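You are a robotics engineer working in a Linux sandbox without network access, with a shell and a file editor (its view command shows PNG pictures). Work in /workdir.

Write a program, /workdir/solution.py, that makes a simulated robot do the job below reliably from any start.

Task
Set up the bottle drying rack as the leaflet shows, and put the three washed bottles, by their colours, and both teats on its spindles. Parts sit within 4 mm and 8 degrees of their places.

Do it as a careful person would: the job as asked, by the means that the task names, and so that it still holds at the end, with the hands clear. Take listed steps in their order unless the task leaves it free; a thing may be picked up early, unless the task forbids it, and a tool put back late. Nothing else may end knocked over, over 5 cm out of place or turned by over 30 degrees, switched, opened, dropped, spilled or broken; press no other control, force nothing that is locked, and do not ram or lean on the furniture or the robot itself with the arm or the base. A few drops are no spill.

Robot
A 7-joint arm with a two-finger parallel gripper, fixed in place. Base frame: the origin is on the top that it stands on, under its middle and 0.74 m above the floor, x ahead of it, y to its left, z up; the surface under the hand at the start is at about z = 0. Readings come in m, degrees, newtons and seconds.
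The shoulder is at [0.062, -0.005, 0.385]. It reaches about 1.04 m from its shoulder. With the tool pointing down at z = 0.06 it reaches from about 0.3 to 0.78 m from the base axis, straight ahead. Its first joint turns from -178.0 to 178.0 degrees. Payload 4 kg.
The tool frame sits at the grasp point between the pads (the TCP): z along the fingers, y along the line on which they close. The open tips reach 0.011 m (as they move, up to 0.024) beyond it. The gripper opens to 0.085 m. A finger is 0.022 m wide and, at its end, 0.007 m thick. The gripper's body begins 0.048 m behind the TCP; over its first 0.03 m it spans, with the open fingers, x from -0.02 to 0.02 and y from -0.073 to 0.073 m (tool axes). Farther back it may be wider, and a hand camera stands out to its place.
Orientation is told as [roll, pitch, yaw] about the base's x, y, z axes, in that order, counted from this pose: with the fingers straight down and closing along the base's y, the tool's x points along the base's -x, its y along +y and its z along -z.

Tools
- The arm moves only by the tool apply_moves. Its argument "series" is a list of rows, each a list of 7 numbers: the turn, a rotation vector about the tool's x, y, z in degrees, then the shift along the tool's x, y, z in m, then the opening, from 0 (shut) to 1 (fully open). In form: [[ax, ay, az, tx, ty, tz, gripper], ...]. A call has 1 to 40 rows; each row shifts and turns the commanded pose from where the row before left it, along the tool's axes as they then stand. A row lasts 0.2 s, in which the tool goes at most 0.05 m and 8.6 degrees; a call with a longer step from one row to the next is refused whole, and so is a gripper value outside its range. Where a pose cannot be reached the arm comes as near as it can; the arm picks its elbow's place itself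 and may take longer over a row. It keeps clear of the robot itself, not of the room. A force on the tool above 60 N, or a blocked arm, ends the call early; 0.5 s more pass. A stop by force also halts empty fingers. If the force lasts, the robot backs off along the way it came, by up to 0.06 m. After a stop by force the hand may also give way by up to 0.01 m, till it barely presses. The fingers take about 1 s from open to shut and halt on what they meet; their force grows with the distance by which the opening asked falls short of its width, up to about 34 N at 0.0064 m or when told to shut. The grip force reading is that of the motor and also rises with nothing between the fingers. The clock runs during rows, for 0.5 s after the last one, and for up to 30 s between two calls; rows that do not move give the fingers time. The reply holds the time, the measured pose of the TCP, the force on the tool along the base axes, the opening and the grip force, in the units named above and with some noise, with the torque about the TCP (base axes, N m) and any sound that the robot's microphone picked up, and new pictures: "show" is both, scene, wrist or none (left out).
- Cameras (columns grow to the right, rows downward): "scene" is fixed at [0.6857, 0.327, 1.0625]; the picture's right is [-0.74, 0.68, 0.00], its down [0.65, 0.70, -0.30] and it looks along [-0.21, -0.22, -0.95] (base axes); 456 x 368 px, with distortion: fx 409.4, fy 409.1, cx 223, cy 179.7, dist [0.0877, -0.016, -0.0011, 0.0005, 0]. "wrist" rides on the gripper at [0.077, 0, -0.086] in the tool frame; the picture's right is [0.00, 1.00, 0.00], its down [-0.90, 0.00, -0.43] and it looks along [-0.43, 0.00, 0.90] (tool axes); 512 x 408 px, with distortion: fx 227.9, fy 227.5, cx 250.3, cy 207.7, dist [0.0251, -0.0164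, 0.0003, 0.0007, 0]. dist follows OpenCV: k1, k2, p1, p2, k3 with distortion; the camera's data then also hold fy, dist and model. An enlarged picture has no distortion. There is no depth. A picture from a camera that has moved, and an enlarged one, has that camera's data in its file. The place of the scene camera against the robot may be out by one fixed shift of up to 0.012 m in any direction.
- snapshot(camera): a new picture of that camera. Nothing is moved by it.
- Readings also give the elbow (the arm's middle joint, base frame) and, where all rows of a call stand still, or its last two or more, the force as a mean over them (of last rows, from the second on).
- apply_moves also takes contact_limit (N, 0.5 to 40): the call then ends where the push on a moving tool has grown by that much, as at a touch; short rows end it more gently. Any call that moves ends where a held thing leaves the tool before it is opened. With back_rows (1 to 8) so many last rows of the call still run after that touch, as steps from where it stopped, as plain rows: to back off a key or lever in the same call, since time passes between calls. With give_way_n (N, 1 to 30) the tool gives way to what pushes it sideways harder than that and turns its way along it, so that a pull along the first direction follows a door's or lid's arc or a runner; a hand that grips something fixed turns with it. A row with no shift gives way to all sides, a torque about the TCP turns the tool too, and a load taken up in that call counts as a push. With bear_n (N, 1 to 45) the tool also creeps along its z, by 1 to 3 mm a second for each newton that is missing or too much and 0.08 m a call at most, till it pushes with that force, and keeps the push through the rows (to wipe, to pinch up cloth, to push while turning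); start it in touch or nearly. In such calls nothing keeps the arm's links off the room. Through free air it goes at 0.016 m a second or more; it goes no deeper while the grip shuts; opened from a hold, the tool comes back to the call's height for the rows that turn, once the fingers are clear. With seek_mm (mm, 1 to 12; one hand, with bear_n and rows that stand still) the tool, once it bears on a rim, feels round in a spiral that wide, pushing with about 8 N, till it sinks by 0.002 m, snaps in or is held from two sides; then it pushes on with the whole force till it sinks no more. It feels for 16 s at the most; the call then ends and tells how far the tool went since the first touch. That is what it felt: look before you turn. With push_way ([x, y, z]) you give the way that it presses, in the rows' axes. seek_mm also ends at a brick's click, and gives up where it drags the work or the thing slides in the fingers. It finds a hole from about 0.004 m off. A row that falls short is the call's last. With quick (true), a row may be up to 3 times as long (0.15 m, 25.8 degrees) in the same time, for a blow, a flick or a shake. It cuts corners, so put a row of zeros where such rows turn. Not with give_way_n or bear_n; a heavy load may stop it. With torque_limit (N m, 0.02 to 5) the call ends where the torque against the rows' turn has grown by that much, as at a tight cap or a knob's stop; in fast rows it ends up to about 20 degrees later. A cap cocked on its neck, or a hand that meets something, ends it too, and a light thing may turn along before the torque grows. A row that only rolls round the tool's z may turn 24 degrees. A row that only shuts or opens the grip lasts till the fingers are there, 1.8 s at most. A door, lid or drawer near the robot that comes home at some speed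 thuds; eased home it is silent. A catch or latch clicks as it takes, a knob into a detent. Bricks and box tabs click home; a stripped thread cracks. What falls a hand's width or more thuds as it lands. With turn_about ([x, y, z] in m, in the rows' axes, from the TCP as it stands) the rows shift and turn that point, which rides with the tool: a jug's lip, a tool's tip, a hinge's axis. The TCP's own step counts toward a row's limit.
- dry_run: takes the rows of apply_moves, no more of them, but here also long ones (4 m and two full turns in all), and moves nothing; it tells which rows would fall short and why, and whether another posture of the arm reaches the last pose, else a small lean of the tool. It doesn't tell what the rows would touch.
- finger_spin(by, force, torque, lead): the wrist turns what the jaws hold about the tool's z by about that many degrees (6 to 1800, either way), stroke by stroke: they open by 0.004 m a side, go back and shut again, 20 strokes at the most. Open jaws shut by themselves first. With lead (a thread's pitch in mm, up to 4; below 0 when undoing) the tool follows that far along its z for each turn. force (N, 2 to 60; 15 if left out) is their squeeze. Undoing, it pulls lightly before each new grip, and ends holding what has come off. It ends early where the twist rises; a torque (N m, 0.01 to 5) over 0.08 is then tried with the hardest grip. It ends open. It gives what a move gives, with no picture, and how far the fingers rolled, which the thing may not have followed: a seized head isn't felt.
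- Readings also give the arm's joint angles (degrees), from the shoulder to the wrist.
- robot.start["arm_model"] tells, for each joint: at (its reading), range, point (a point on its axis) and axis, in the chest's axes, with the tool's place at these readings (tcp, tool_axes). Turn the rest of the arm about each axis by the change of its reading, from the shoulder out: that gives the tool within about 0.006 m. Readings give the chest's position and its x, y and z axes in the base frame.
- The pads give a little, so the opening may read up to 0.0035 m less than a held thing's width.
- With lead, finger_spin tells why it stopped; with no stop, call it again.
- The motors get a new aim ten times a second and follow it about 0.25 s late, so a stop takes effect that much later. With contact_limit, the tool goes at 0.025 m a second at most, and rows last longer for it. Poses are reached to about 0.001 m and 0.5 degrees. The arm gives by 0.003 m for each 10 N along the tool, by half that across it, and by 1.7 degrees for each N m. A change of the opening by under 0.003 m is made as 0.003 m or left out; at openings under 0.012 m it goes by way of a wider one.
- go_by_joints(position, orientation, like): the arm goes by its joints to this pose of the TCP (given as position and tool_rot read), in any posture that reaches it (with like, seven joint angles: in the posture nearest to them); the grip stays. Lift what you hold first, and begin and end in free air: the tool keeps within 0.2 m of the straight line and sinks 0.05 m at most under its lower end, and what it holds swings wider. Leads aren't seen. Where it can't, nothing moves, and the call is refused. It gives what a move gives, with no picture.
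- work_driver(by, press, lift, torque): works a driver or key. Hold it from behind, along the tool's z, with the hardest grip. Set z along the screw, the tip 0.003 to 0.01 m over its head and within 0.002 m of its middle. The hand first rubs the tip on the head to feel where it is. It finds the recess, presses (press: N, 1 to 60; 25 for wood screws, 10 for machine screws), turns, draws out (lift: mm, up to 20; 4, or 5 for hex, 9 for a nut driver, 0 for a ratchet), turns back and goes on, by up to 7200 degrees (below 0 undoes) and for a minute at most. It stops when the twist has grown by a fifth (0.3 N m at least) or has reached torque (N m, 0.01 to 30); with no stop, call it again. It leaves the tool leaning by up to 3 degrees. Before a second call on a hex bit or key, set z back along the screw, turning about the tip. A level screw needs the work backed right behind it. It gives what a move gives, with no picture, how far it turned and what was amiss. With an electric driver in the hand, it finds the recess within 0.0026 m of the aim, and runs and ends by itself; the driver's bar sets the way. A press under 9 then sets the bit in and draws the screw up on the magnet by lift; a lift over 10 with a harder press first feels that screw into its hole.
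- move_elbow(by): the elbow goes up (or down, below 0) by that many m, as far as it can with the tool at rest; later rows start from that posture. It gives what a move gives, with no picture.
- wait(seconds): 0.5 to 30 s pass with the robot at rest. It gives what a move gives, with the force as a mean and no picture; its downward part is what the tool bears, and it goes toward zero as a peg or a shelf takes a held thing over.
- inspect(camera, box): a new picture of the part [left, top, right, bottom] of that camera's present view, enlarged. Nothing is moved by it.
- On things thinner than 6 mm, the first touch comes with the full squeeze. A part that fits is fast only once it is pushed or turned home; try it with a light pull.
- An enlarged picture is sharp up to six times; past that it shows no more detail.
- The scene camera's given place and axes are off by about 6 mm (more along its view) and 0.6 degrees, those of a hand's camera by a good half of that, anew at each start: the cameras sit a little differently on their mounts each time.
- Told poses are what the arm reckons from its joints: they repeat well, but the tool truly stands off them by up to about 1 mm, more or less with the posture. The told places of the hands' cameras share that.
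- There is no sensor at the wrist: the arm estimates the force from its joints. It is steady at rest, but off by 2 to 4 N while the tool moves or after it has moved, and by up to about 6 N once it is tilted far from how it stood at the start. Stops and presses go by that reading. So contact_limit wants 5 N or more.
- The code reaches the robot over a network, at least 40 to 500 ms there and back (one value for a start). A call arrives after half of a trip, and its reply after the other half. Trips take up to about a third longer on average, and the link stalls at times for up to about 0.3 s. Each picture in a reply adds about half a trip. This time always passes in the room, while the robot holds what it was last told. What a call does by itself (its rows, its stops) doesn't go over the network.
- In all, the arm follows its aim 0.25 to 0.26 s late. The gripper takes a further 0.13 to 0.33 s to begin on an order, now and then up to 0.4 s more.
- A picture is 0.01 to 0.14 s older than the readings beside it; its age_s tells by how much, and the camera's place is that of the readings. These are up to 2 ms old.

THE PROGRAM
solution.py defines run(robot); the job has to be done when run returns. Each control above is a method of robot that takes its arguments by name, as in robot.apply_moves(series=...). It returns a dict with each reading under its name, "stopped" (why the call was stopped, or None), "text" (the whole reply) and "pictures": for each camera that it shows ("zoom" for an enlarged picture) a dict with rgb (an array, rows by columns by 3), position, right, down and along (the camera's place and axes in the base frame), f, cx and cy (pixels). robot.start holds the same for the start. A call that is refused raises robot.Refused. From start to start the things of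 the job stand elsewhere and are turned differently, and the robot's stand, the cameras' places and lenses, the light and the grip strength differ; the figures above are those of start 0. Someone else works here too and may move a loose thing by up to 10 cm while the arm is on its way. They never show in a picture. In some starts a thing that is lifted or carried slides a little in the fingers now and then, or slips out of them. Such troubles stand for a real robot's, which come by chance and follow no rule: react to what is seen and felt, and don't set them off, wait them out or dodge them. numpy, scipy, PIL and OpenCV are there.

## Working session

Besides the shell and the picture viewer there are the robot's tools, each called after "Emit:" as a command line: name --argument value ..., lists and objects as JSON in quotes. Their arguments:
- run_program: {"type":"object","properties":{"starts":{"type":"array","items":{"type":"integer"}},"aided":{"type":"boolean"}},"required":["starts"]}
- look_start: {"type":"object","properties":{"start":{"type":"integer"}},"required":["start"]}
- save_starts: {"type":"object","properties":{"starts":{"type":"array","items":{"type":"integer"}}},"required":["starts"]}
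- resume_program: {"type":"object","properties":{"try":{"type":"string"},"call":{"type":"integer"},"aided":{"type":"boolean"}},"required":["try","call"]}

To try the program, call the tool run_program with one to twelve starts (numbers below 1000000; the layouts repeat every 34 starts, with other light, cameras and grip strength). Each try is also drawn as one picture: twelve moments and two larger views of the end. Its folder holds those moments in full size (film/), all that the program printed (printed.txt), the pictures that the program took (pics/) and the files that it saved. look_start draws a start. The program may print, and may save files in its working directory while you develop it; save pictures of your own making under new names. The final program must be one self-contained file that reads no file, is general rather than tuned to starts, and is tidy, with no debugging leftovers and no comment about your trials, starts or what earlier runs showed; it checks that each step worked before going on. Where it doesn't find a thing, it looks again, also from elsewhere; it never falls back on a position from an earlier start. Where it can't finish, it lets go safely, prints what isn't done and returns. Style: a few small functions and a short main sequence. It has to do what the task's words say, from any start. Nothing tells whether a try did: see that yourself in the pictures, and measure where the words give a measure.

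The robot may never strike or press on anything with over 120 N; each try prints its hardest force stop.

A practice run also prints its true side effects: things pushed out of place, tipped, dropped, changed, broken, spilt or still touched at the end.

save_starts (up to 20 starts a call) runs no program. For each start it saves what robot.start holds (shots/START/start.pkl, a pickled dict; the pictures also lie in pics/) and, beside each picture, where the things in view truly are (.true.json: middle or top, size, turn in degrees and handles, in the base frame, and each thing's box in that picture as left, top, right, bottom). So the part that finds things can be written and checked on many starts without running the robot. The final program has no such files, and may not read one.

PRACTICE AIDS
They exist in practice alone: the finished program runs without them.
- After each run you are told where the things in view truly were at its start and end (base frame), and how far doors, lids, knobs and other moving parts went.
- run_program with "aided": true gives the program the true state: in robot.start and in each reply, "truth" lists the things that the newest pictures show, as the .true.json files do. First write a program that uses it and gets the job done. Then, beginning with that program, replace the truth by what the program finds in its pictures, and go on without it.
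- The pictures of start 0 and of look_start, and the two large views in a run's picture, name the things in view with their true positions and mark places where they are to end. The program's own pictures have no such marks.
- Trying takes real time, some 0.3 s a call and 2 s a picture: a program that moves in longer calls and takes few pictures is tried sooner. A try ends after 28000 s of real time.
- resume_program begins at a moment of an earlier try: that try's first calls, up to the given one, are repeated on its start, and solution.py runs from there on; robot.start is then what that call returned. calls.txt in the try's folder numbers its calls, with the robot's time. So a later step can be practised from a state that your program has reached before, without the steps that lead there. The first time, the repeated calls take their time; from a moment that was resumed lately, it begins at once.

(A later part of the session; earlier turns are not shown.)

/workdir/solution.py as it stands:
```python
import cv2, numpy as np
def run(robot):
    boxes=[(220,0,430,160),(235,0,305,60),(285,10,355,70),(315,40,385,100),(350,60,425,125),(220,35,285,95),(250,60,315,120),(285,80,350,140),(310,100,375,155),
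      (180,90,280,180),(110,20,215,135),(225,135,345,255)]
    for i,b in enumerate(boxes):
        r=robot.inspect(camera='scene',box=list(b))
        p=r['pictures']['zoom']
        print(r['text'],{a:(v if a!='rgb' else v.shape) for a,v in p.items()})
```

View /workdir/runs/003_start4/pics/000_scene.png

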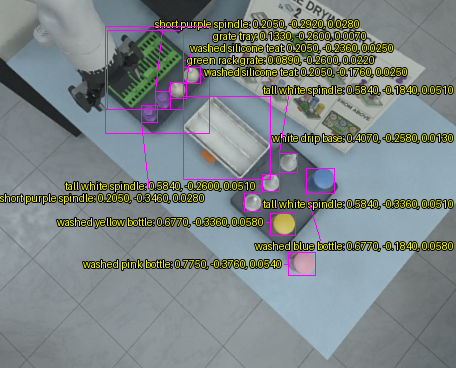

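```bash
cd /workdir; ls runs/004_start4 runs/004_start4/pics; head -c 1500 runs/004_start4/printed.txt; cat > sheet.py <<'EOF'
import sys,cv2,numpy as np
def sheet(files,out,cols=4,w=None,label=True):
    ims=[cv2.imread(f) if isinstance(f,str) else f for f in files]
    h0,w0=ims[0].shape[:2]
    if w: h0=int(h0*w/w0); w0=w
    ims=[cv2.resize(m,(w0,h0),interpolation=cv2.INTER_CUBIC if m.shape[1]<w0 else cv2.INTER_AREA) for m in ims]
    if label:
        for m,f in zip(ims,files):
            if isinstance(f,str): cv2.putText(m,f.split('/')[-1][:-4],(4,14),0,0.45,(0,0,255),1)
    while len(ims)%cols: ims.append(np.zeros_like(ims[0]))
    cv2.imwrite(out,np.vstack([np.hstack(ims[r:r+cols]) for r in range(0,len(ims),cols)]))
if __name__=='__main__':
    sheet(sys.argv[4:],sys.argv[1],int(sys.argv[2]),int(sys.argv[3]) or None)
EOF
python3 sheet.py v/s.png 4 0 runs/004_start4/pics/*zoom*.png
```

```text
runs/004_start4:
calls.txt
film
film.png
pics
printed.txt
solution.py

runs/004_start4/pics:
000_scene.json
000_scene.png
000_wrist.json
000_wrist.png
001_zoom.json
001_zoom.png
002_zoom.json
002_zoom.png
003_zoom.json
003_zoom.png
004_zoom.json
004_zoom.png
005_zoom.json
005_zoom.png
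006_zoom.json
006_zoom.png
007_zoom.json
007_zoom.png
008_zoom.json
008_zoom.png
009_zoom.json
009_zoom.png
010_zoom.json
010_zoom.png
011_zoom.json
011_zoom.png
012_zoom.json
012_zoom.png
2.23 times; it has an f, cx and cy of its own {'position': array([ 0.5924, -0.4755,  1.0052]), 'right': array([0.7481, 0.6636, 0.    ]), 'down': array([ 0.6549, -0.7383, -0.1612]), 'along': array([-0.107 ,  0.1206, -0.9869]), 'f': 822.1, 'cx': 6.6, 'cy': 403.8, 'age_s': 0.024, 'rgb': (373, 456, 3)}
6.42 times; it has an f, cx and cy of its own {'position': array([ 0.5924, -0.4755,  1.0052]), 'right': array([0.7481, 0.6636, 0.    ]), 'down': array([ 0.6549, -0.7383, -0.1612]), 'along': array([-0.107 ,  0.1206, -0.9869]), 'f': 2368.1, 'cx': -69.3, 'cy': 1130.3, 'age_s': 0.03, 'rgb': (373, 456, 3)}
6.35 times; it has an f, cx and cy of its own {'position': array([ 0.5924, -0.4755,  1.0052]), 'right': array([0.7481, 0.6636, 0.    ]), 'down': array([ 0.6549, -0.7383, -0.1612]), 'along': array([-0.107 ,  0.1206, -0.9869]), 'f': 2345.3, 'cx': -376.6, 'cy': 1057.1, 'age_s': 0.033, 'rgb': (373, 456, 3)}
6.29 times; it has an f, cx and cy of its own {'position': array([ 0.5924, -0.4755,  1.0052]), 'right': array([0.7481, 0.6636, 0.    ]), 'down': array([ 0.6549, -0.7383, -0.1612]), 'along': array([-0.107 ,  0.1206, -0.9869]), 'f': 2319.8, 'cx': -555.0, 'cy': 863.2, 'age_s': 0.026, 'rgb': (373, 456, 3)}
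5.80 times; it has an f, cx and cy of its own {'position': array([ 0.5924, -0.4755,  1.0052]), 'right': array([0.7481, 0.6636, 0.    ]), 'down': array([ 0.6549, -0.7383, -0.1612]), 'along': array([-0.107 ,  0.1206, -0.9869]), 'f': 2139.8, 'cx': -703.6, 'cy': 681.0, 'age_s': 0.052, 'rgb':
```

View /workdir/v/s.png

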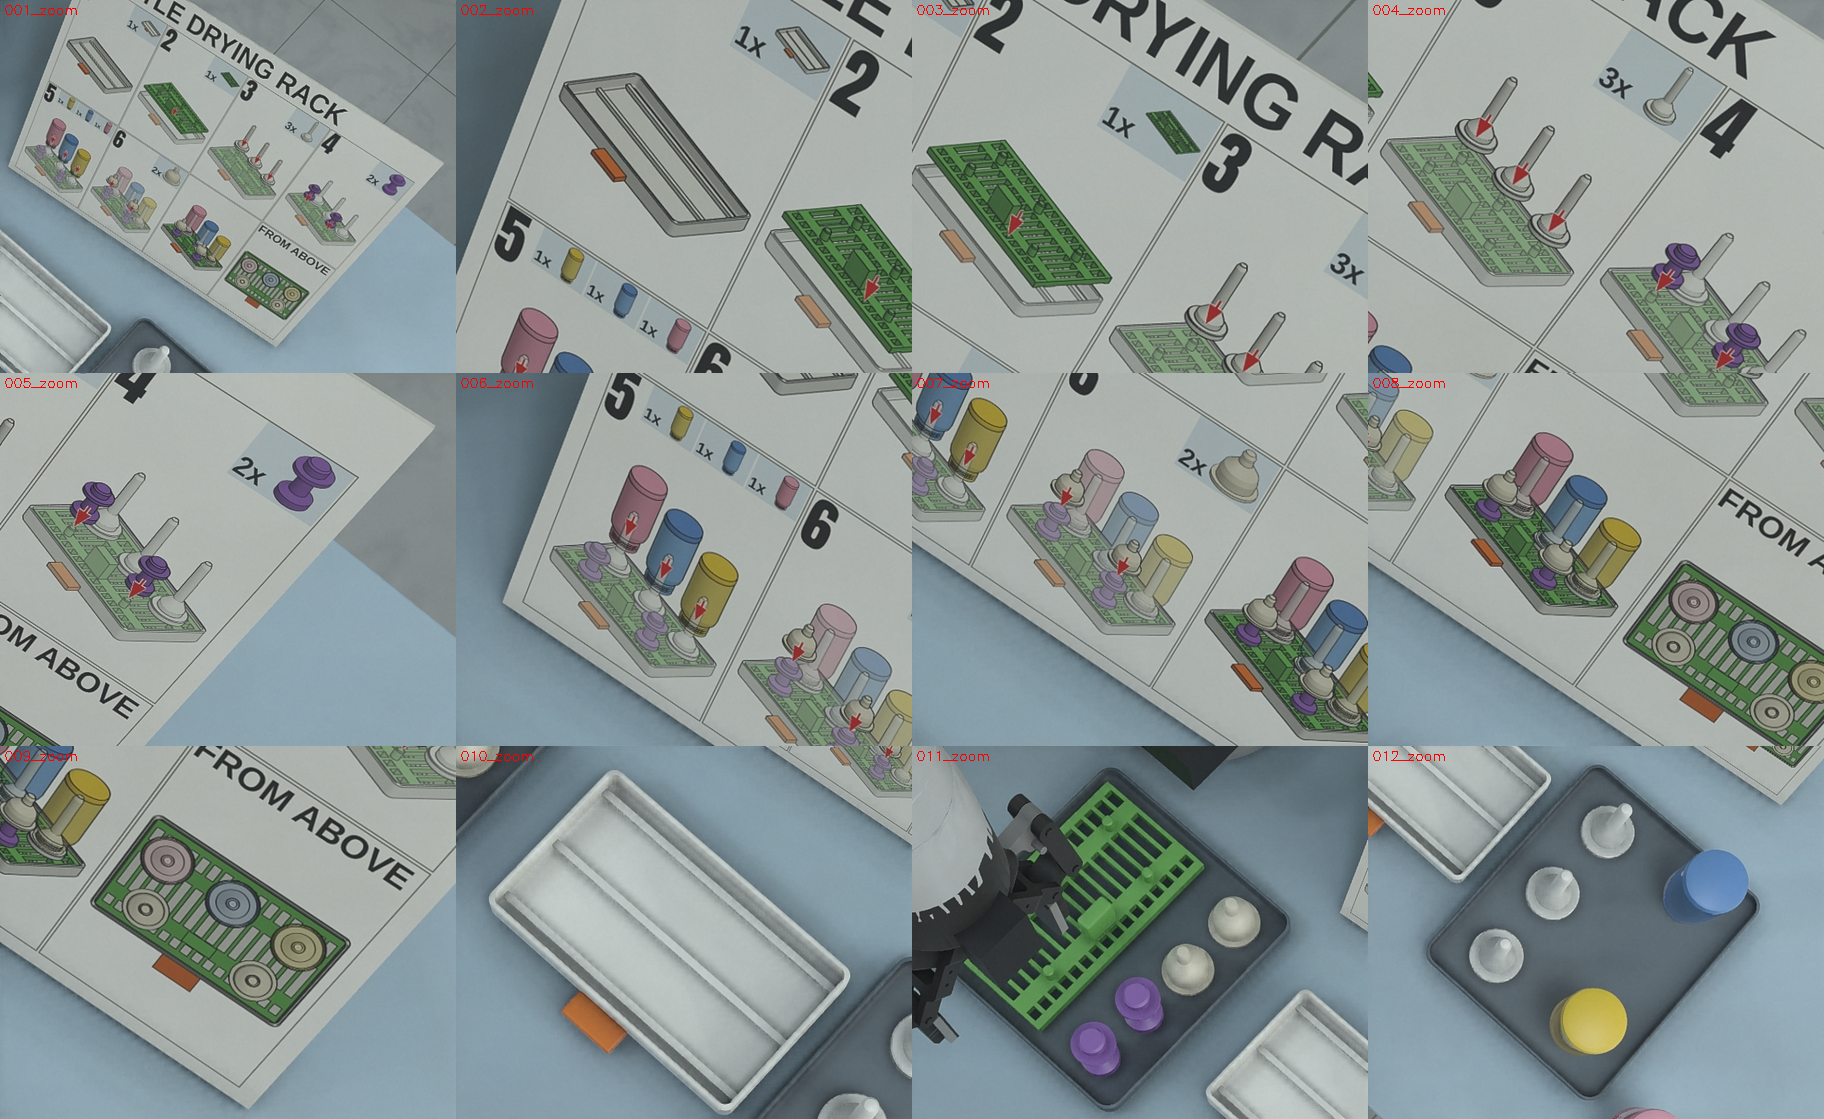

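```bash
cd /workdir; python3 -c "
import json,pickle,numpy as np
from scipy.spatial.transform import Rotation as Ro
np.set_printoptions(precision=3,suppress=True,linewidth=200)
for i in range(0,34,2):
    s=pickle.load(open(f'shots/{i}/start.pkl','rb'))
    R=Ro.from_euler('xyz',s['tool_rot'],degrees=True).as_matrix()@np.diag([-1,1,-1])
    w=s['pictures']['wrist'];c=s['pictures']['scene']
    print(i,R.T@(w['position']-s['position']),R.T@w['along'],w['f'],w['cx'],w['cy'],w['dist'][:2],'| sc',c['f'],s['joint angles'])
"; python3 sheet.py v/s.png 4 456 shots/{1,3,7,9,12,16,17,22,26,27,29,33}/pics/000_wrist.png
```

```text
0 [ 0.076  0.    -0.087] [-0.43   0.     0.903] 227.9 250.3 207.7 [ 0.025 -0.016] | sc 409.4 [20.8, 34.7, 51.5, 87.9, -28.1, 71.1, -145.0]
2 [ 0.077 -0.    -0.087] [-0.432 -0.002  0.902] 227.9 250.3 207.7 [ 0.025 -0.016] | sc 402.7 [-16.3, 24.5, -44.8, 112.5, 21.9, 51.6, 140.1]
4 [ 0.077  0.001 -0.086] [-0.431 -0.001  0.902] 227.9 250.3 207.7 [ 0.025 -0.016] | sc 369.1 [-62.0, 20.4, 3.3, 93.0, -1.3, 66.5, -114.4]
6 [ 0.077  0.001 -0.086] [-0.429  0.     0.903] 227.9 250.3 207.7 [ 0.025 -0.016] | sc 367.5 [-28.6, 33.0, -62.8, 91.3, 30.2, 74.4, 141.2]
8 [ 0.078  0.001 -0.087] [-0.429  0.     0.903] 227.9 250.3 207.7 [ 0.025 -0.016] | sc 323.8 [18.8, 32.3, 49.3, 84.9, -24.8, 74.4, -147.1]
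10 [ 0.076 -0.    -0.086] [-0.431  0.001  0.903] 227.9 250.3 207.7 [ 0.025 -0.016] | sc 337.5 [97.7, 31.2, -6.4, 81.7, 3.6, 67.3, 75.4]
12 [ 0.076 -0.    -0.087] [-0.43  -0.001  0.903] 227.9 250.3 207.7 [ 0.025 -0.016] | sc 394.3 [0.8, 27.8, -34.5, 101.0, 18.4, 56.9, 137.6]
14 [ 0.076 -0.    -0.086] [-0.43  -0.     0.903] 227.9 250.3 207.7 [ 0.025 -0.016] | sc 373.9 [-75.1, 25.7, 1.7, 84.6, -0.8, 69.8, -103.1]
16 [ 0.076  0.001 -0.086] [-0.429 -0.     0.903] 227.9 250.3 207.7 [ 0.025 -0.016] | sc 408.5 [-24.4, 44.4, -56.7, 83.1, 37.8, 72.8, 144.1]
18 [ 0.077 -0.    -0.086] [-0.43  -0.001  0.903] 227.9 250.3 207.7 [ 0.025 -0.016] | sc 371.9 [-20.0, 34.9, -55.1, 86.7, 29.2, 73.8, 141.6]
20 [ 0.077 -0.001 -0.086] [-0.429  0.     0.903] 227.9 250.3 207.7 [ 0.025 -0.016] | sc 398.6 [23.4, 39.8, -16.1, 77.5, 11.4, 64.2, 139.1]
22 [ 0.078  0.001 -0.086] [-0.429 -0.001  0.903] 227.9 250.3 207.7 [ 0.025 -0.016] | sc 364.1 [-32.0, 21.8, 11.3, 94.0, -4.6, 64.8, -135.5]
24 [ 0.077  0.001 -0.086] [-0.429  0.     0.903] 227.9 250.3 207.7 [ 0.025 -0.016] | sc 350.1 [8.8, 35.7, -28.2, 89.8, 18.7, 59.3, 137.7]
26 [ 0.076  0.    -0.087] [-0.429 -0.001  0.903] 227.9 250.3 207.7 [ 0.025 -0.016] | sc 408.2 [-39.2, 30.6, 6.5, 96.5, -4.1, 53.2, -132.8]
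28 [ 0.078 -0.    -0.087] [-0.43   0.001  0.903] 227.9 250.3 207.7 [ 0.025 -0.016] | sc 376.0 [3.8, 32.8, 39.8, 88.4, -22.2, 66.9, -139.8]
30 [ 0.077 -0.001 -0.086] [-0.431  0.     0.902] 227.9 250.3 207.7 [ 0.025 -0.016] | sc 356.8 [23.7, 39.5, -17.7, 82.4, 12.8, 60.0, 136.0]
32 [ 0.077  0.001 -0.086] [-0.432  0.     0.902] 227.9 250.3 207.7 [ 0.025 -0.016] | sc 343.2 [-11.5, 28.4, 28.3, 82.2, -13.7, 72.8, -139.0]
```

View /workdir/v/s.png

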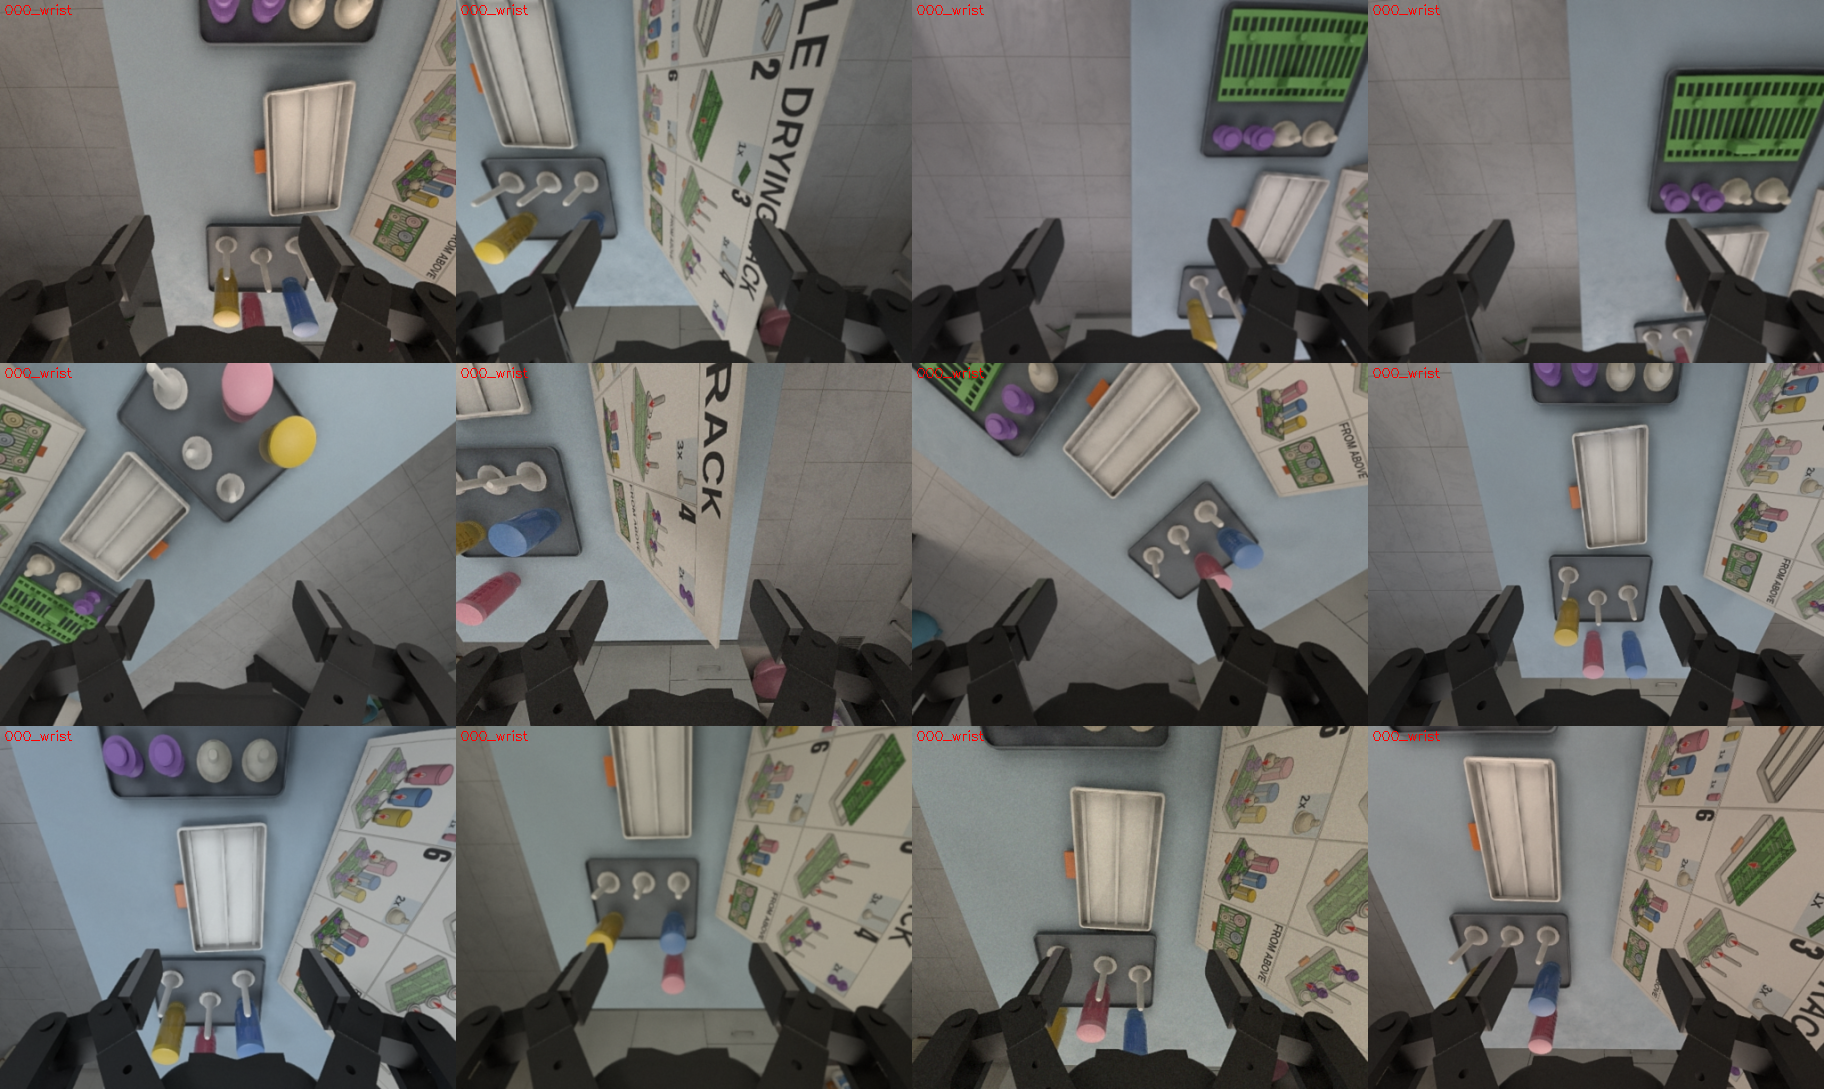

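```bash
cd /workdir; cat > kin0.py <<'EOF'
import pickle,numpy as np
from scipy.spatial.transform import Rotation as Ro
np.set_printoptions(precision=4,suppress=True,linewidth=200)
for i in (0,4,10):
    m=pickle.load(open(f'shots/{i}/start.pkl','rb'))['arm_model']
    P=np.array(m['point']);A=np.array(m['axis']);t=np.array(m['tcp']);T=np.array(m['tool_axes'])
    for j in range(7):
        R=Ro.from_rotvec(-np.radians(m['at'][j])*A[j]/np.linalg.norm(A[j])).as_matrix()
        P[j+1:]=(P[j+1:]-P[j])@R.T+P[j];A[j+1:]=A[j+1:]@R.T;t=R@(t-P[j])+P[j];T=T@R.T
    print(np.c_[P,A]);print(t,T)
EOF
python3 kin0.py; cat runs/004_start4/calls.txt | head -5; ls runs/004_start4/film; python3 - <<'EOF'
import json
for i in (1,13):
    t=json.load(open(f'/workdir/shots/{i}/pics/000_scene.true.json'))['things']
    for x in t: print({k:v for k,v in x.items() if k!='box'})
EOF
```

```text
[[ 0.06    0.     -0.1283  0.      0.      1.    ]
 [ 0.06   -0.0053 -0.     -0.      1.      0.    ]
 [ 0.0599 -0.0118  0.2104 -0.     -0.     -1.    ]
 [ 0.06   -0.0054  0.4208 -0.0001  1.      0.0001]
 [ 0.0599  0.001   0.6292 -0.      0.0001 -1.    ]
 [ 0.0599  0.0012  0.7352  0.      1.      0.    ]
 [ 0.06    0.0014  0.9026 -0.      0.0001 -1.    ]]
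[0.06   0.0014 1.0447] [[-1.     -0.      0.    ]
 [ 0.     -1.     -0.0001]
 [ 0.     -0.0001  1.    ]]
[[ 0.06    0.     -0.1283  0.      0.      1.    ]
 [ 0.06   -0.0053  0.     -0.0001  1.      0.    ]
 [ 0.0599 -0.0118  0.2104  0.0001 -0.     -1.    ]
 [ 0.0599 -0.0054  0.4208 -0.      1.      0.    ]
 [ 0.06    0.001   0.6293  0.0001  0.     -1.    ]
 [ 0.06    0.0012  0.7352 -0.      1.      0.    ]
 [ 0.0599  0.0014  0.9026  0.0002 -0.     -1.    ]]
[0.0598 0.0014 1.0447] [[-1.     -0.     -0.0002]
 [ 0.     -1.      0.    ]
 [-0.0002  0.      1.    ]]
[[ 0.06    0.     -0.1283  0.      0.      1.    ]
 [ 0.06   -0.0053  0.      0.0001  1.      0.    ]
 [ 0.06   -0.0118  0.2104  0.     -0.     -1.    ]
 [ 0.06   -0.0054  0.4208  0.      1.     -0.    ]
 [ 0.06    0.001   0.6292  0.      0.     -1.    ]
 [ 0.06    0.0012  0.7352 -0.      1.      0.    ]
 [ 0.06    0.0014  0.9027  0.      0.0001 -1.    ]]
[0.06   0.0013 1.0447] [[-1.     -0.0001 -0.    ]
 [ 0.0001 -1.     -0.0001]
 [-0.     -0.0001  1.    ]]
1 0.1 s inspect
2 0.3 s inspect
3 0.6 s inspect
4 0.9 s inspect
5 1.1 s inspect
00_0s.png
01_0s.png
02_0s.png
03_0s.png
04_0s.png
05_0s.png
06_3s.png
07_3s.png
08_3s.png
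09_3s.png
10_3s.png
11_3s.png
{'name': 'white drip base', 'centre': [0.41, -0.266, 0.013], 'size': [0.22, 0.15, 0.025], 'yaw': 8.0, 'tilt': 0, 'foot_top_z': [0.0, 0.025]}
{'name': 'green rack grate', 'centre': [0.089, -0.31, 0.022], 'size': [0.21, 0.12, 0.036], 'yaw': 90.0, 'tilt': 0, 'foot_top_z': [0.004, 0.04]}
{'name': 'tall white spindle', 'centre': [0.609, -0.389, 0.051], 'size': [0.048, 0.046, 0.094], 'yaw': 0.0, 'tilt': 0, 'foot_top_z': [0.004, 0.098]}
{'name': 'tall white spindle', 'centre': [0.641, -0.311, 0.051], 'size': [0.048, 0.046, 0.094], 'yaw': -53.0, 'tilt': 0, 'foot_top_z': [0.004, 0.098]}
{'name': 'tall white spindle', 'centre': [0.609, -0.237, 0.051], 'size': [0.048, 0.046, 0.094], 'yaw': 0.0, 'tilt': 0, 'foot_top_z': [0.004, 0.098]}
{'name': 'short purple spindle', 'centre': [0.205, -0.396, 0.028], 'size': [0.038, 0.037, 0.048], 'yaw': 0.0, 'tilt': 0, 'foot_top_z': [0.004, 0.052]}
{'name': 'short purple spindle', 'centre': [0.205, -0.342, 0.028], 'size': [0.038, 0.037, 0.048], 'yaw': 0.0, 'tilt': 0, 'foot_top_z': [0.004, 0.052]}
{'name': 'washed pink bottle', 'centre': [0.78, -0.328, 0.054], 'size': [0.052, 0.052, 0.108], 'yaw': 160.0, 'tilt': 0, 'foot_top_z': [0.0, 0.108]}
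{'name': 'washed blue bottle', 'centre': [0.733, -0.233, 0.058], 'size': [0.052, 0.052, 0.108], 'yaw': -139.0, 'tilt': 0, 'foot_top_z': [0.004, 0.112]}
{'name': 'washed yellow bottle', 'centre': [0.702, -0.389, 0.058], 'size': [0.052, 0.052, 0.108], 'yaw': 0.0, 'tilt': 0, 'foot_top_z': [0.004, 0.112]}
{'name': 'washed silicone teat', 'centre': [0.205, -0.286, 0.025], 'size': [0.046, 0.046, 0.041], 'yaw': 0.0, 'tilt': 0, 'foot_top_z': [0.004, 0.045]}
{'name': 'washed silicone teat', 'centre': [0.205, -0.226, 0.025], 'size': [0.046, 0.046, 0.041], 'yaw': 0.0, 'tilt': 0, 'foot_top_z': [0.004, 0.045]}
{'name': 'grate tray', 'centre': [0.133, -0.31, 0.007], 'size': [0.23, 0.24, 0.014], 'yaw': 0.0, 'tilt': 0, 'foot_top_z': [0.0, 0.014]}
{'name': 'washed bottle tray', 'centre': [0.657, -0.313, 0.007], 'size': [0.2, 0.24, 0.014], 'yaw': 0.0, 'tilt': 0, 'foot_top_z': [0.0, 0.014]}
{'name': 'bottle rack leaflet', 'centre': [0.384, -0.021, 0.133], 'size': [0.42, 0.193, 0.265], 'yaw': -3.0, 'tilt': 0, 'foot_top_z': [0.0, 0.265]}
{'name': 'white drip base', 'centre': [0.495, -0.082, 0.013], 'size': [0.22, 0.15, 0.025], 'yaw': 135.0, 'tilt': 0, 'foot_top_z': [0.0, 0.025]}
{'name': 'green rack grate', 'centre': [0.722, -0.283, 0.022], 'size': [0.21, 0.12, 0.036], 'yaw': -135.0, 'tilt': 0, 'foot_top_z': [0.004, 0.04]}
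{'name': 'tall white spindle', 'centre': [0.426, 0.12, 0.051], 'size': [0.048, 0.046, 0.094], 'yaw': 135.0, 'tilt': 0, 'foot_top_z': [0.004, 0.098]}
{'name': 'tall white spindle', 'centre': [0.372, 0.067, 0.051], 'size': [0.048, 0.046, 0.094], 'yaw': 135.0, 'tilt': 0, 'foot_top_z': [0.004, 0.098]}
{'name': 'tall white spindle', 'centre': [0.318, 0.013, 0.051], 'size': [0.048, 0.046, 0.094], 'yaw': 135.0, 'tilt': 0, 'foot_top_z': [0.004, 0.098]}
{'name': 'short purple spindle', 'centre': [0.701, -0.14, 0.028], 'size': [0.038, 0.037, 0.048], 'yaw': 135.0, 'tilt': 0, 'foot_top_z': [0.004, 0.052]}
{'name': 'short purple spindle', 'centre': [0.663, -0.179, 0.028], 'size': [0.038, 0.037, 0.048], 'yaw': 135.0, 'tilt': 0, 'foot_top_z': [0.004, 0.052]}
{'name': 'washed pink bottle', 'centre': [0.306, 0.132, 0.058], 'size': [0.052, 0.052, 0.108], 'yaw': 135.0, 'tilt': 0, 'foot_top_z': [0.004, 0.112]}
{'name': 'washed blue bottle', 'centre': [0.245, 0.069, 0.058], 'size': [0.052, 0.052, 0.108], 'yaw': -138.0, 'tilt': 0, 'foot_top_z': [0.004, 0.112]}
{'name': 'washed yellow bottle', 'centre': [0.262, 0.231, 0.054], 'size': [0.052, 0.052, 0.108], 'yaw': 25.0, 'tilt': 0, 'foot_top_z': [0.0, 0.108]}
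{'name': 'washed silicone teat', 'centre': [0.623, -0.218, 0.025], 'size': [0.046, 0.046, 0.041], 'yaw': 135.0, 'tilt': 0, 'foot_top_z': [0.004, 0.045]}
{'name': 'washed silicone teat', 'centre': [0.581, -0.261, 0.025], 'size': [0.046, 0.046, 0.041], 'yaw': 135.0, 'tilt': 0, 'foot_top_z': [0.004, 0.045]}
{'name': 'bottle rack leaflet', 'centre': [0.408, -0.346, 0.133], 'size': [0.42, 0.193, 0.265], 'yaw': 128.0, 'tilt': 0, 'foot_top_z': [0.0, 0.265]}
{'name': 'grate tray', 'centre': [0.691, -0.252, 0.007], 'size': [0.23, 0.24, 0.014], 'yaw': 135.0, 'tilt': 0, 'foot_top_z': [0.0, 0.014]}
{'name': 'washed bottle tray', 'centre': [0.338, 0.101, 0.007], 'size': [0.2, 0.24, 0.014], 'yaw': 135.0, 'tilt': 0, 'foot_top_z': [0.0, 0.014]}
```

```bash
cd /workdir; mkdir -p dev; cat > dev/lib0.py <<'EOF'
import cv2, numpy as np, pickle
from scipy.spatial.transform import Rotation as Ro
np.set_printoptions(precision=4,suppress=True,linewidth=200)
R0=np.diag([-1.,1,-1])
def rz(a): return Ro.from_euler('z',a,degrees=True).as_matrix()
def unit(v): return np.asarray(v,float)/np.linalg.norm(v)
def tool(az,tilt=0):
    """tool x points along azimuth az; tilt swings fingers toward az"""
    return rz(az)@Ro.from_euler('y',-tilt,degrees=True).as_matrix()@rz(180)@R0
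def eul(R): return Ro.from_matrix(R@R0).as_euler('xyz',degrees=True)
class Arm:
    def __init__(s,robot):
        s.r=robot; s.g=1.0; s.note(robot.start); s.log=[]
    def note(s,r):
        s.last=r; s.p=np.array(r['position']); s.R=Ro.from_euler('xyz',r['tool_rot'],degrees=True).as_matrix()@R0
        if r.get('stopped'): print('STOP',r['stopped'])
        return r
    def rows(s,p,R,step=0.04,turn=8):
        rv=Ro.from_matrix(s.R.T@R).as_rotvec(); d=np.asarray(p)-s.p
        n=int(max(1,np.ceil(np.linalg.norm(d)/step),np.ceil(np.degrees(np.linalg.norm(rv))/turn)))
        out=[];Rc=s.R
        for i in range(n):
            out.append([*np.degrees(rv/n),*(Rc.T@d/n),s.g]); Rc=Rc@Ro.from_rotvec(rv/n).as_matrix()
        return [[float(x) for x in r] for r in out]
    def go(s,p,R=None,step=0.04,**k):
        R=s.R if R is None else R
        rows=s.rows(p,R,step)
        for i in range(0,len(rows),40):
            r=s.note(s.r.apply_moves(series=rows[i:i+40],**k))
            if r['stopped']: break
        print('go t=%.1f'%r['time'],s.p,'err mm',np.round((s.p-p)*1e3,1),'deg',np.round(np.degrees(Ro.from_matrix(s.R@R.T).as_rotvec()),2),r['joint angles'],r['contact_force'],r['grip_width'])
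        return r
    def grip(s,g):
        s.g=g; r=s.note(s.r.apply_moves(series=[[0,0,0,0,0,0,g]])); print('grip',r['time'],r['grip_width'],r['gripper_force'],r['contact_force']); return r
    def joints(s,p,R,like=None):
        k={} if like is None else dict(like=like)
        r=s.note(s.r.go_by_joints(position=[float(x) for x in p],orientation=[float(x) for x in eul(R)],**k)); print('joints',r['time'],s.p,r['joint angles']); return r
    def keep(s,r,key,tag):
        p=r['pictures'][key]; s.log.append(dict(tag=tag,pic=p,p=s.p.copy(),R=s.R.copy(),truth=r.get('truth'),w=s.last['grip_width'])); return p
    def snap(s,cam,tag=''):
        return s.keep(s.r.snapshot(camera=cam),cam,tag)
    def zoom(s,cam,base,pt,half,tag=''):
        if cam=='wrist':
            w=s.r.start['pictures']['wrist']; Rs=Ro.from_euler('xyz',s.r.start['tool_rot'],degrees=True).as_matrix()@R0
            M=s.R@Rs.T; base=dict(w,position=s.p+M@(w['position']-s.r.start['position']),right=M@w['right'],down=M@w['down'],along=M@w['along'])
        else: base=s.r.start['pictures']['scene']
        d=np.asarray(pt)-base['position']; z=d@base['along']
        u=base['cx']+base['f']*(d@base['right'])/z; v=base['cy']+base['f']*(d@base['down'])/z; h=base['f']*half/z
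        H,W=base['rgb'].shape[:2]
        box=[max(0,u-h*W/H),max(0,v-h),min(W,u+h*W/H),min(H,v+h)]
        return s.keep(s.r.inspect(camera=cam,box=[int(round(x)) for x in box]),'zoom',tag)
    def save(s): pickle.dump(s.log,open('log.pkl','wb'))
def things(robot):
    t=robot.start['truth']; t=t['things'] if isinstance(t,dict) else t
    d={}
    for x in t: d.setdefault(x['name'],[]).append(x)
    return d
def view(pt,az,dist,tilt=0):
    R=tool(az,tilt); cam=np.array([.077,0,-.086]); al=np.array([-.43,0,.903])
    return np.asarray(pt)-R@(cam+al*dist)+R@np.array([-.03,0,0])*0,R
EOF
cat > dev/x1.py <<'EOF'
def run(robot):
    a=Arm(robot); print(robot.start['truth'])
    B=np.array([0.407,-0.258,0.02]); G=np.array([0.089,-0.26,0.02])
    a.go([0.407,-0.28,0.3],tool(180))
    a.go([0.407,-0.28,0.3],tool(-90))
    a.go([0.407,-0.33,0.15],tool(-90))
    a.snap('wrist','base'); a.zoom('wrist',None,B,0.1,'base')
    for du,dv in ((-.1,.055),(.1,.055),(.1,-.055),(-.1,-.055),(0,-.07)):
        a.zoom('wrist',None,B+[du,dv,0],0.025,'basecorner')
    a.go([0.407,-0.28,0.25],tool(-90))
    a.go([0.089,-0.33,0.25],tool(-90))
    a.go([0.12,-0.28,0.15],tool(0))
    a.snap('wrist','grate'); a.zoom('wrist',None,G,0.1,'grate')
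    for du,dv in ((-.035,.075),(.035,.06),(.035,-.06),(-.035,-.075),(0.025,0),(-.03,0)):
        a.zoom('wrist',None,G+[du,dv,0],0.03,'gratecorner')
    a.go([0.27,-0.26,0.10],tool(0))
    a.snap('wrist','small')
    for y in (-0.346,-0.292,-0.236,-0.176): a.zoom('wrist',None,[0.205,y,0.025],0.035,'small')
    a.save()
EOF
cat dev/lib0.py dev/x1.py > solution.py
```

```text
(no output)
```

Emit:
run_program --starts '[4]' --aided true

```text
start 4: the program ran to its end; ended at 21 s after 27 calls; force stops 0; side effects: none; picture: runs/005_start4/film.png
truly, at the start (base frame, m): white drip base middle [0.407, -0.258, 0.013], turned 0.0 degrees; green rack grate middle [0.089, -0.26, 0.022], turned 90.0 degrees; tall white spindle middle [0.584, -0.336, 0.051], turned 0.0 degrees; tall white spindle middle [0.584, -0.26, 0.051], turned 0.0 degrees; tall white spindle middle [0.584, -0.184, 0.051], turned 0.0 degrees; short purple spindle middle [0.205, -0.346, 0.028], turned 0.0 degrees; short purple spindle middle [0.205, -0.292, 0.028], turned 0.0 degrees; washed pink bottle middle [0.775, -0.376, 0.054], turned 114.0 degrees; washed blue bottle middle [0.677, -0.184, 0.058], turned 0.0 degrees; washed yellow bottle middle [0.677, -0.336, 0.058], turned 0.0 degrees; washed silicone teat middle [0.205, -0.236, 0.025], turned 0.0 degrees; washed silicone teat middle [0.205, -0.176, 0.025], turned 0.0 degrees; grate tray middle [0.133, -0.26, 0.007], turned 0.0 degrees
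truly, at the end (base frame, m): white drip base middle [0.407, -0.258, 0.013], turned 0.0 degrees; green rack grate middle [0.089, -0.26, 0.022], turned 90.0 degrees; tall white spindle middle [0.584, -0.336, 0.051], turned 0.0 degrees; tall white spindle middle [0.584, -0.26, 0.051], turned 0.0 degrees; tall white spindle middle [0.584, -0.184, 0.051], turned 0.0 degrees; short purple spindle middle [0.205, -0.346, 0.028], turned 0.0 degrees; short purple spindle middle [0.205, -0.292, 0.028], turned 0.0 degrees; washed pink bottle middle [0.775, -0.376, 0.054], turned 114.0 degrees; washed blue bottle middle [0.677, -0.184, 0.058], turned 0.0 degrees; washed yellow bottle middle [0.677, -0.336, 0.058], turned 0.0 degrees; washed silicone teat middle [0.205, -0.236, 0.025], turned 0.0 degrees; washed silicone teat middle [0.205, -0.176, 0.025], turned 0.0 degrees; grate tray middle [0.133, -0.26, 0.007], turned 0.0 degrees; bottle rack leaflet middle [0.465, 0.014, 0.133], turned 7.0 degrees; washed bottle tray middle [0.632, -0.26, 0.007], turned 0.0 degrees
26, 0.051], 'size': [0.048, 0.046, 0.094], 'yaw': 0.0, 'tilt': 0, 'foot_top_z': [0.004, 0.098]}, {'name': 'tall white spindle', 'centre': [0.584, -0.184, 0.051], 'size': [0.048, 0.046, 0.094], 'yaw': 0.0, 'tilt': 0, 'foot_top_z': [0.004, 0.098]}, {'name': 'short purple spindle', 'centre': [0.205, -0.346, 0.028], 'size': [0.038, 0.037, 0.048], 'yaw': 0.0, 'tilt': 0, 'foot_top_z': [0.004, 0.052]}, {'name': 'short purple spindle', 'centre': [0.205, -0.292, 0.028], 'size': [0.038, 0.037, 0.048], 'yaw': 0.0, 'tilt': 0, 'foot_top_z': [0.004, 0.052]}, {'name': 'washed pink bottle', 'centre': [0.775, -0.376, 0.054], 'size': [0.052, 0.052, 0.108], 'yaw': 114.0, 'tilt': 0, 'foot_top_z': [0.0, 0.108]}, {'name': 'washed blue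 bottle', 'centre': [0.677, -0.184, 0.058], 'size': [0.052, 0.052, 0.108], 'yaw': 0.0, 'tilt': 0, 'foot_top_z': [0.004, 0.112]}, {'name': 'washed yellow bottle', 'centre': [0.677, -0.336, 0.058], 'size': [0.052, 0.052, 0.108], 'yaw': 0.0, 'tilt': 0, 'foot_top_z': [0.004, 0.112]}, {'name': 'washed silicone teat', 'centre': [0.205, -0.236, 0.025], 'size': [0.046, 0.046, 0.041], 'yaw': 0.0, 'tilt': 0, 'foot_top_z': [0.004, 0.045]}, {'name': 'washed silicone teat', 'centre': [0.205, -0.176, 0.025], 'size': [0.046, 0.046, 0.041], 'yaw': 0.0, 'tilt': 0, 'foot_top_z': [0.004, 0.045]}, {'name': 'grate tray', 'centre': [0.133, -0.26, 0.007], 'size': [0.23, 0.24, 0.014], 'yaw': 0.0, 'tilt': 0, 'foot_top_z': [0.0, 0.014]}]
go t=1.8 [ 0.4069 -0.279   0.3001] err mm [-0.1  1.   0.1] deg [-0.1  0.   0. ] [-39.6, 24.3, -0.9, 96.0, 0.5, 59.6, -141.5] [-0.1, -0.7, -0.4] 0.0853
go t=4.8 [ 0.4065 -0.281   0.3001] err mm [-0.5 -1.   0.1] deg [ 0.1 -0.1  0.4] [-53.9, 26.3, -21.2, 95.1, 10.4, 60.6, -60.0] [0.4, -1.1, 0.5] 0.0853
go t=6.4 [ 0.4066 -0.3292  0.1492] err mm [-0.4  0.8 -0.8] deg [ 0.4  0.2 -0.3] [-54.8, 43.1, -17.2, 98.2, 17.3, 41.7, -61.4] [0.2, 0.0, 0.1] 0.0853
go t=9.7 [ 0.4069 -0.2794  0.2505] err mm [-0.1  0.6  0.5] deg [-0.6 -0.   0.2] [-53.3, 30.0, -21.4, 100.0, 13.9, 52.2, -63.8] [1.0, -0.1, -1.3] 0.0853
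go t=12.2 [ 0.0887 -0.3289  0.2487] err mm [-0.3  1.1 -1.3] deg [-0.  -0.2 -0.1] [-99.1, 17.2, -16.9, 120.7, 7.0, 43.1, -12.4] [0.5, -0.6, 0.0] 0.0853
go t=15.2 [ 0.1211 -0.2798  0.1506] err mm [1.1 0.2 0.6] deg [ 0.3 -0.  -0.1] [-100.6, 31.0, -29.8, 134.3, 39.8, 23.4, 36.9] [-0.4, -0.7, -0.8] 0.0853
go t=19.6 [ 0.2686 -0.261   0.1002] err mm [-1.4 -1.   0.2] deg [-0.  -0.1 -0.2] [-64.6, 40.1, -17.7, 127.8, 40.4, 17.5, 11.6] [-1.2, -1.2, 0.6] 0.0853
```

```bash
cd /workdir; ls runs/005_start4; python3 sheet.py v/s.png 4 480 $(ls runs/005_start4/pics/*.png | tail -n +3)
```

```text
calls.txt
film
film.png
log.pkl
pics
printed.txt
solution.py
```

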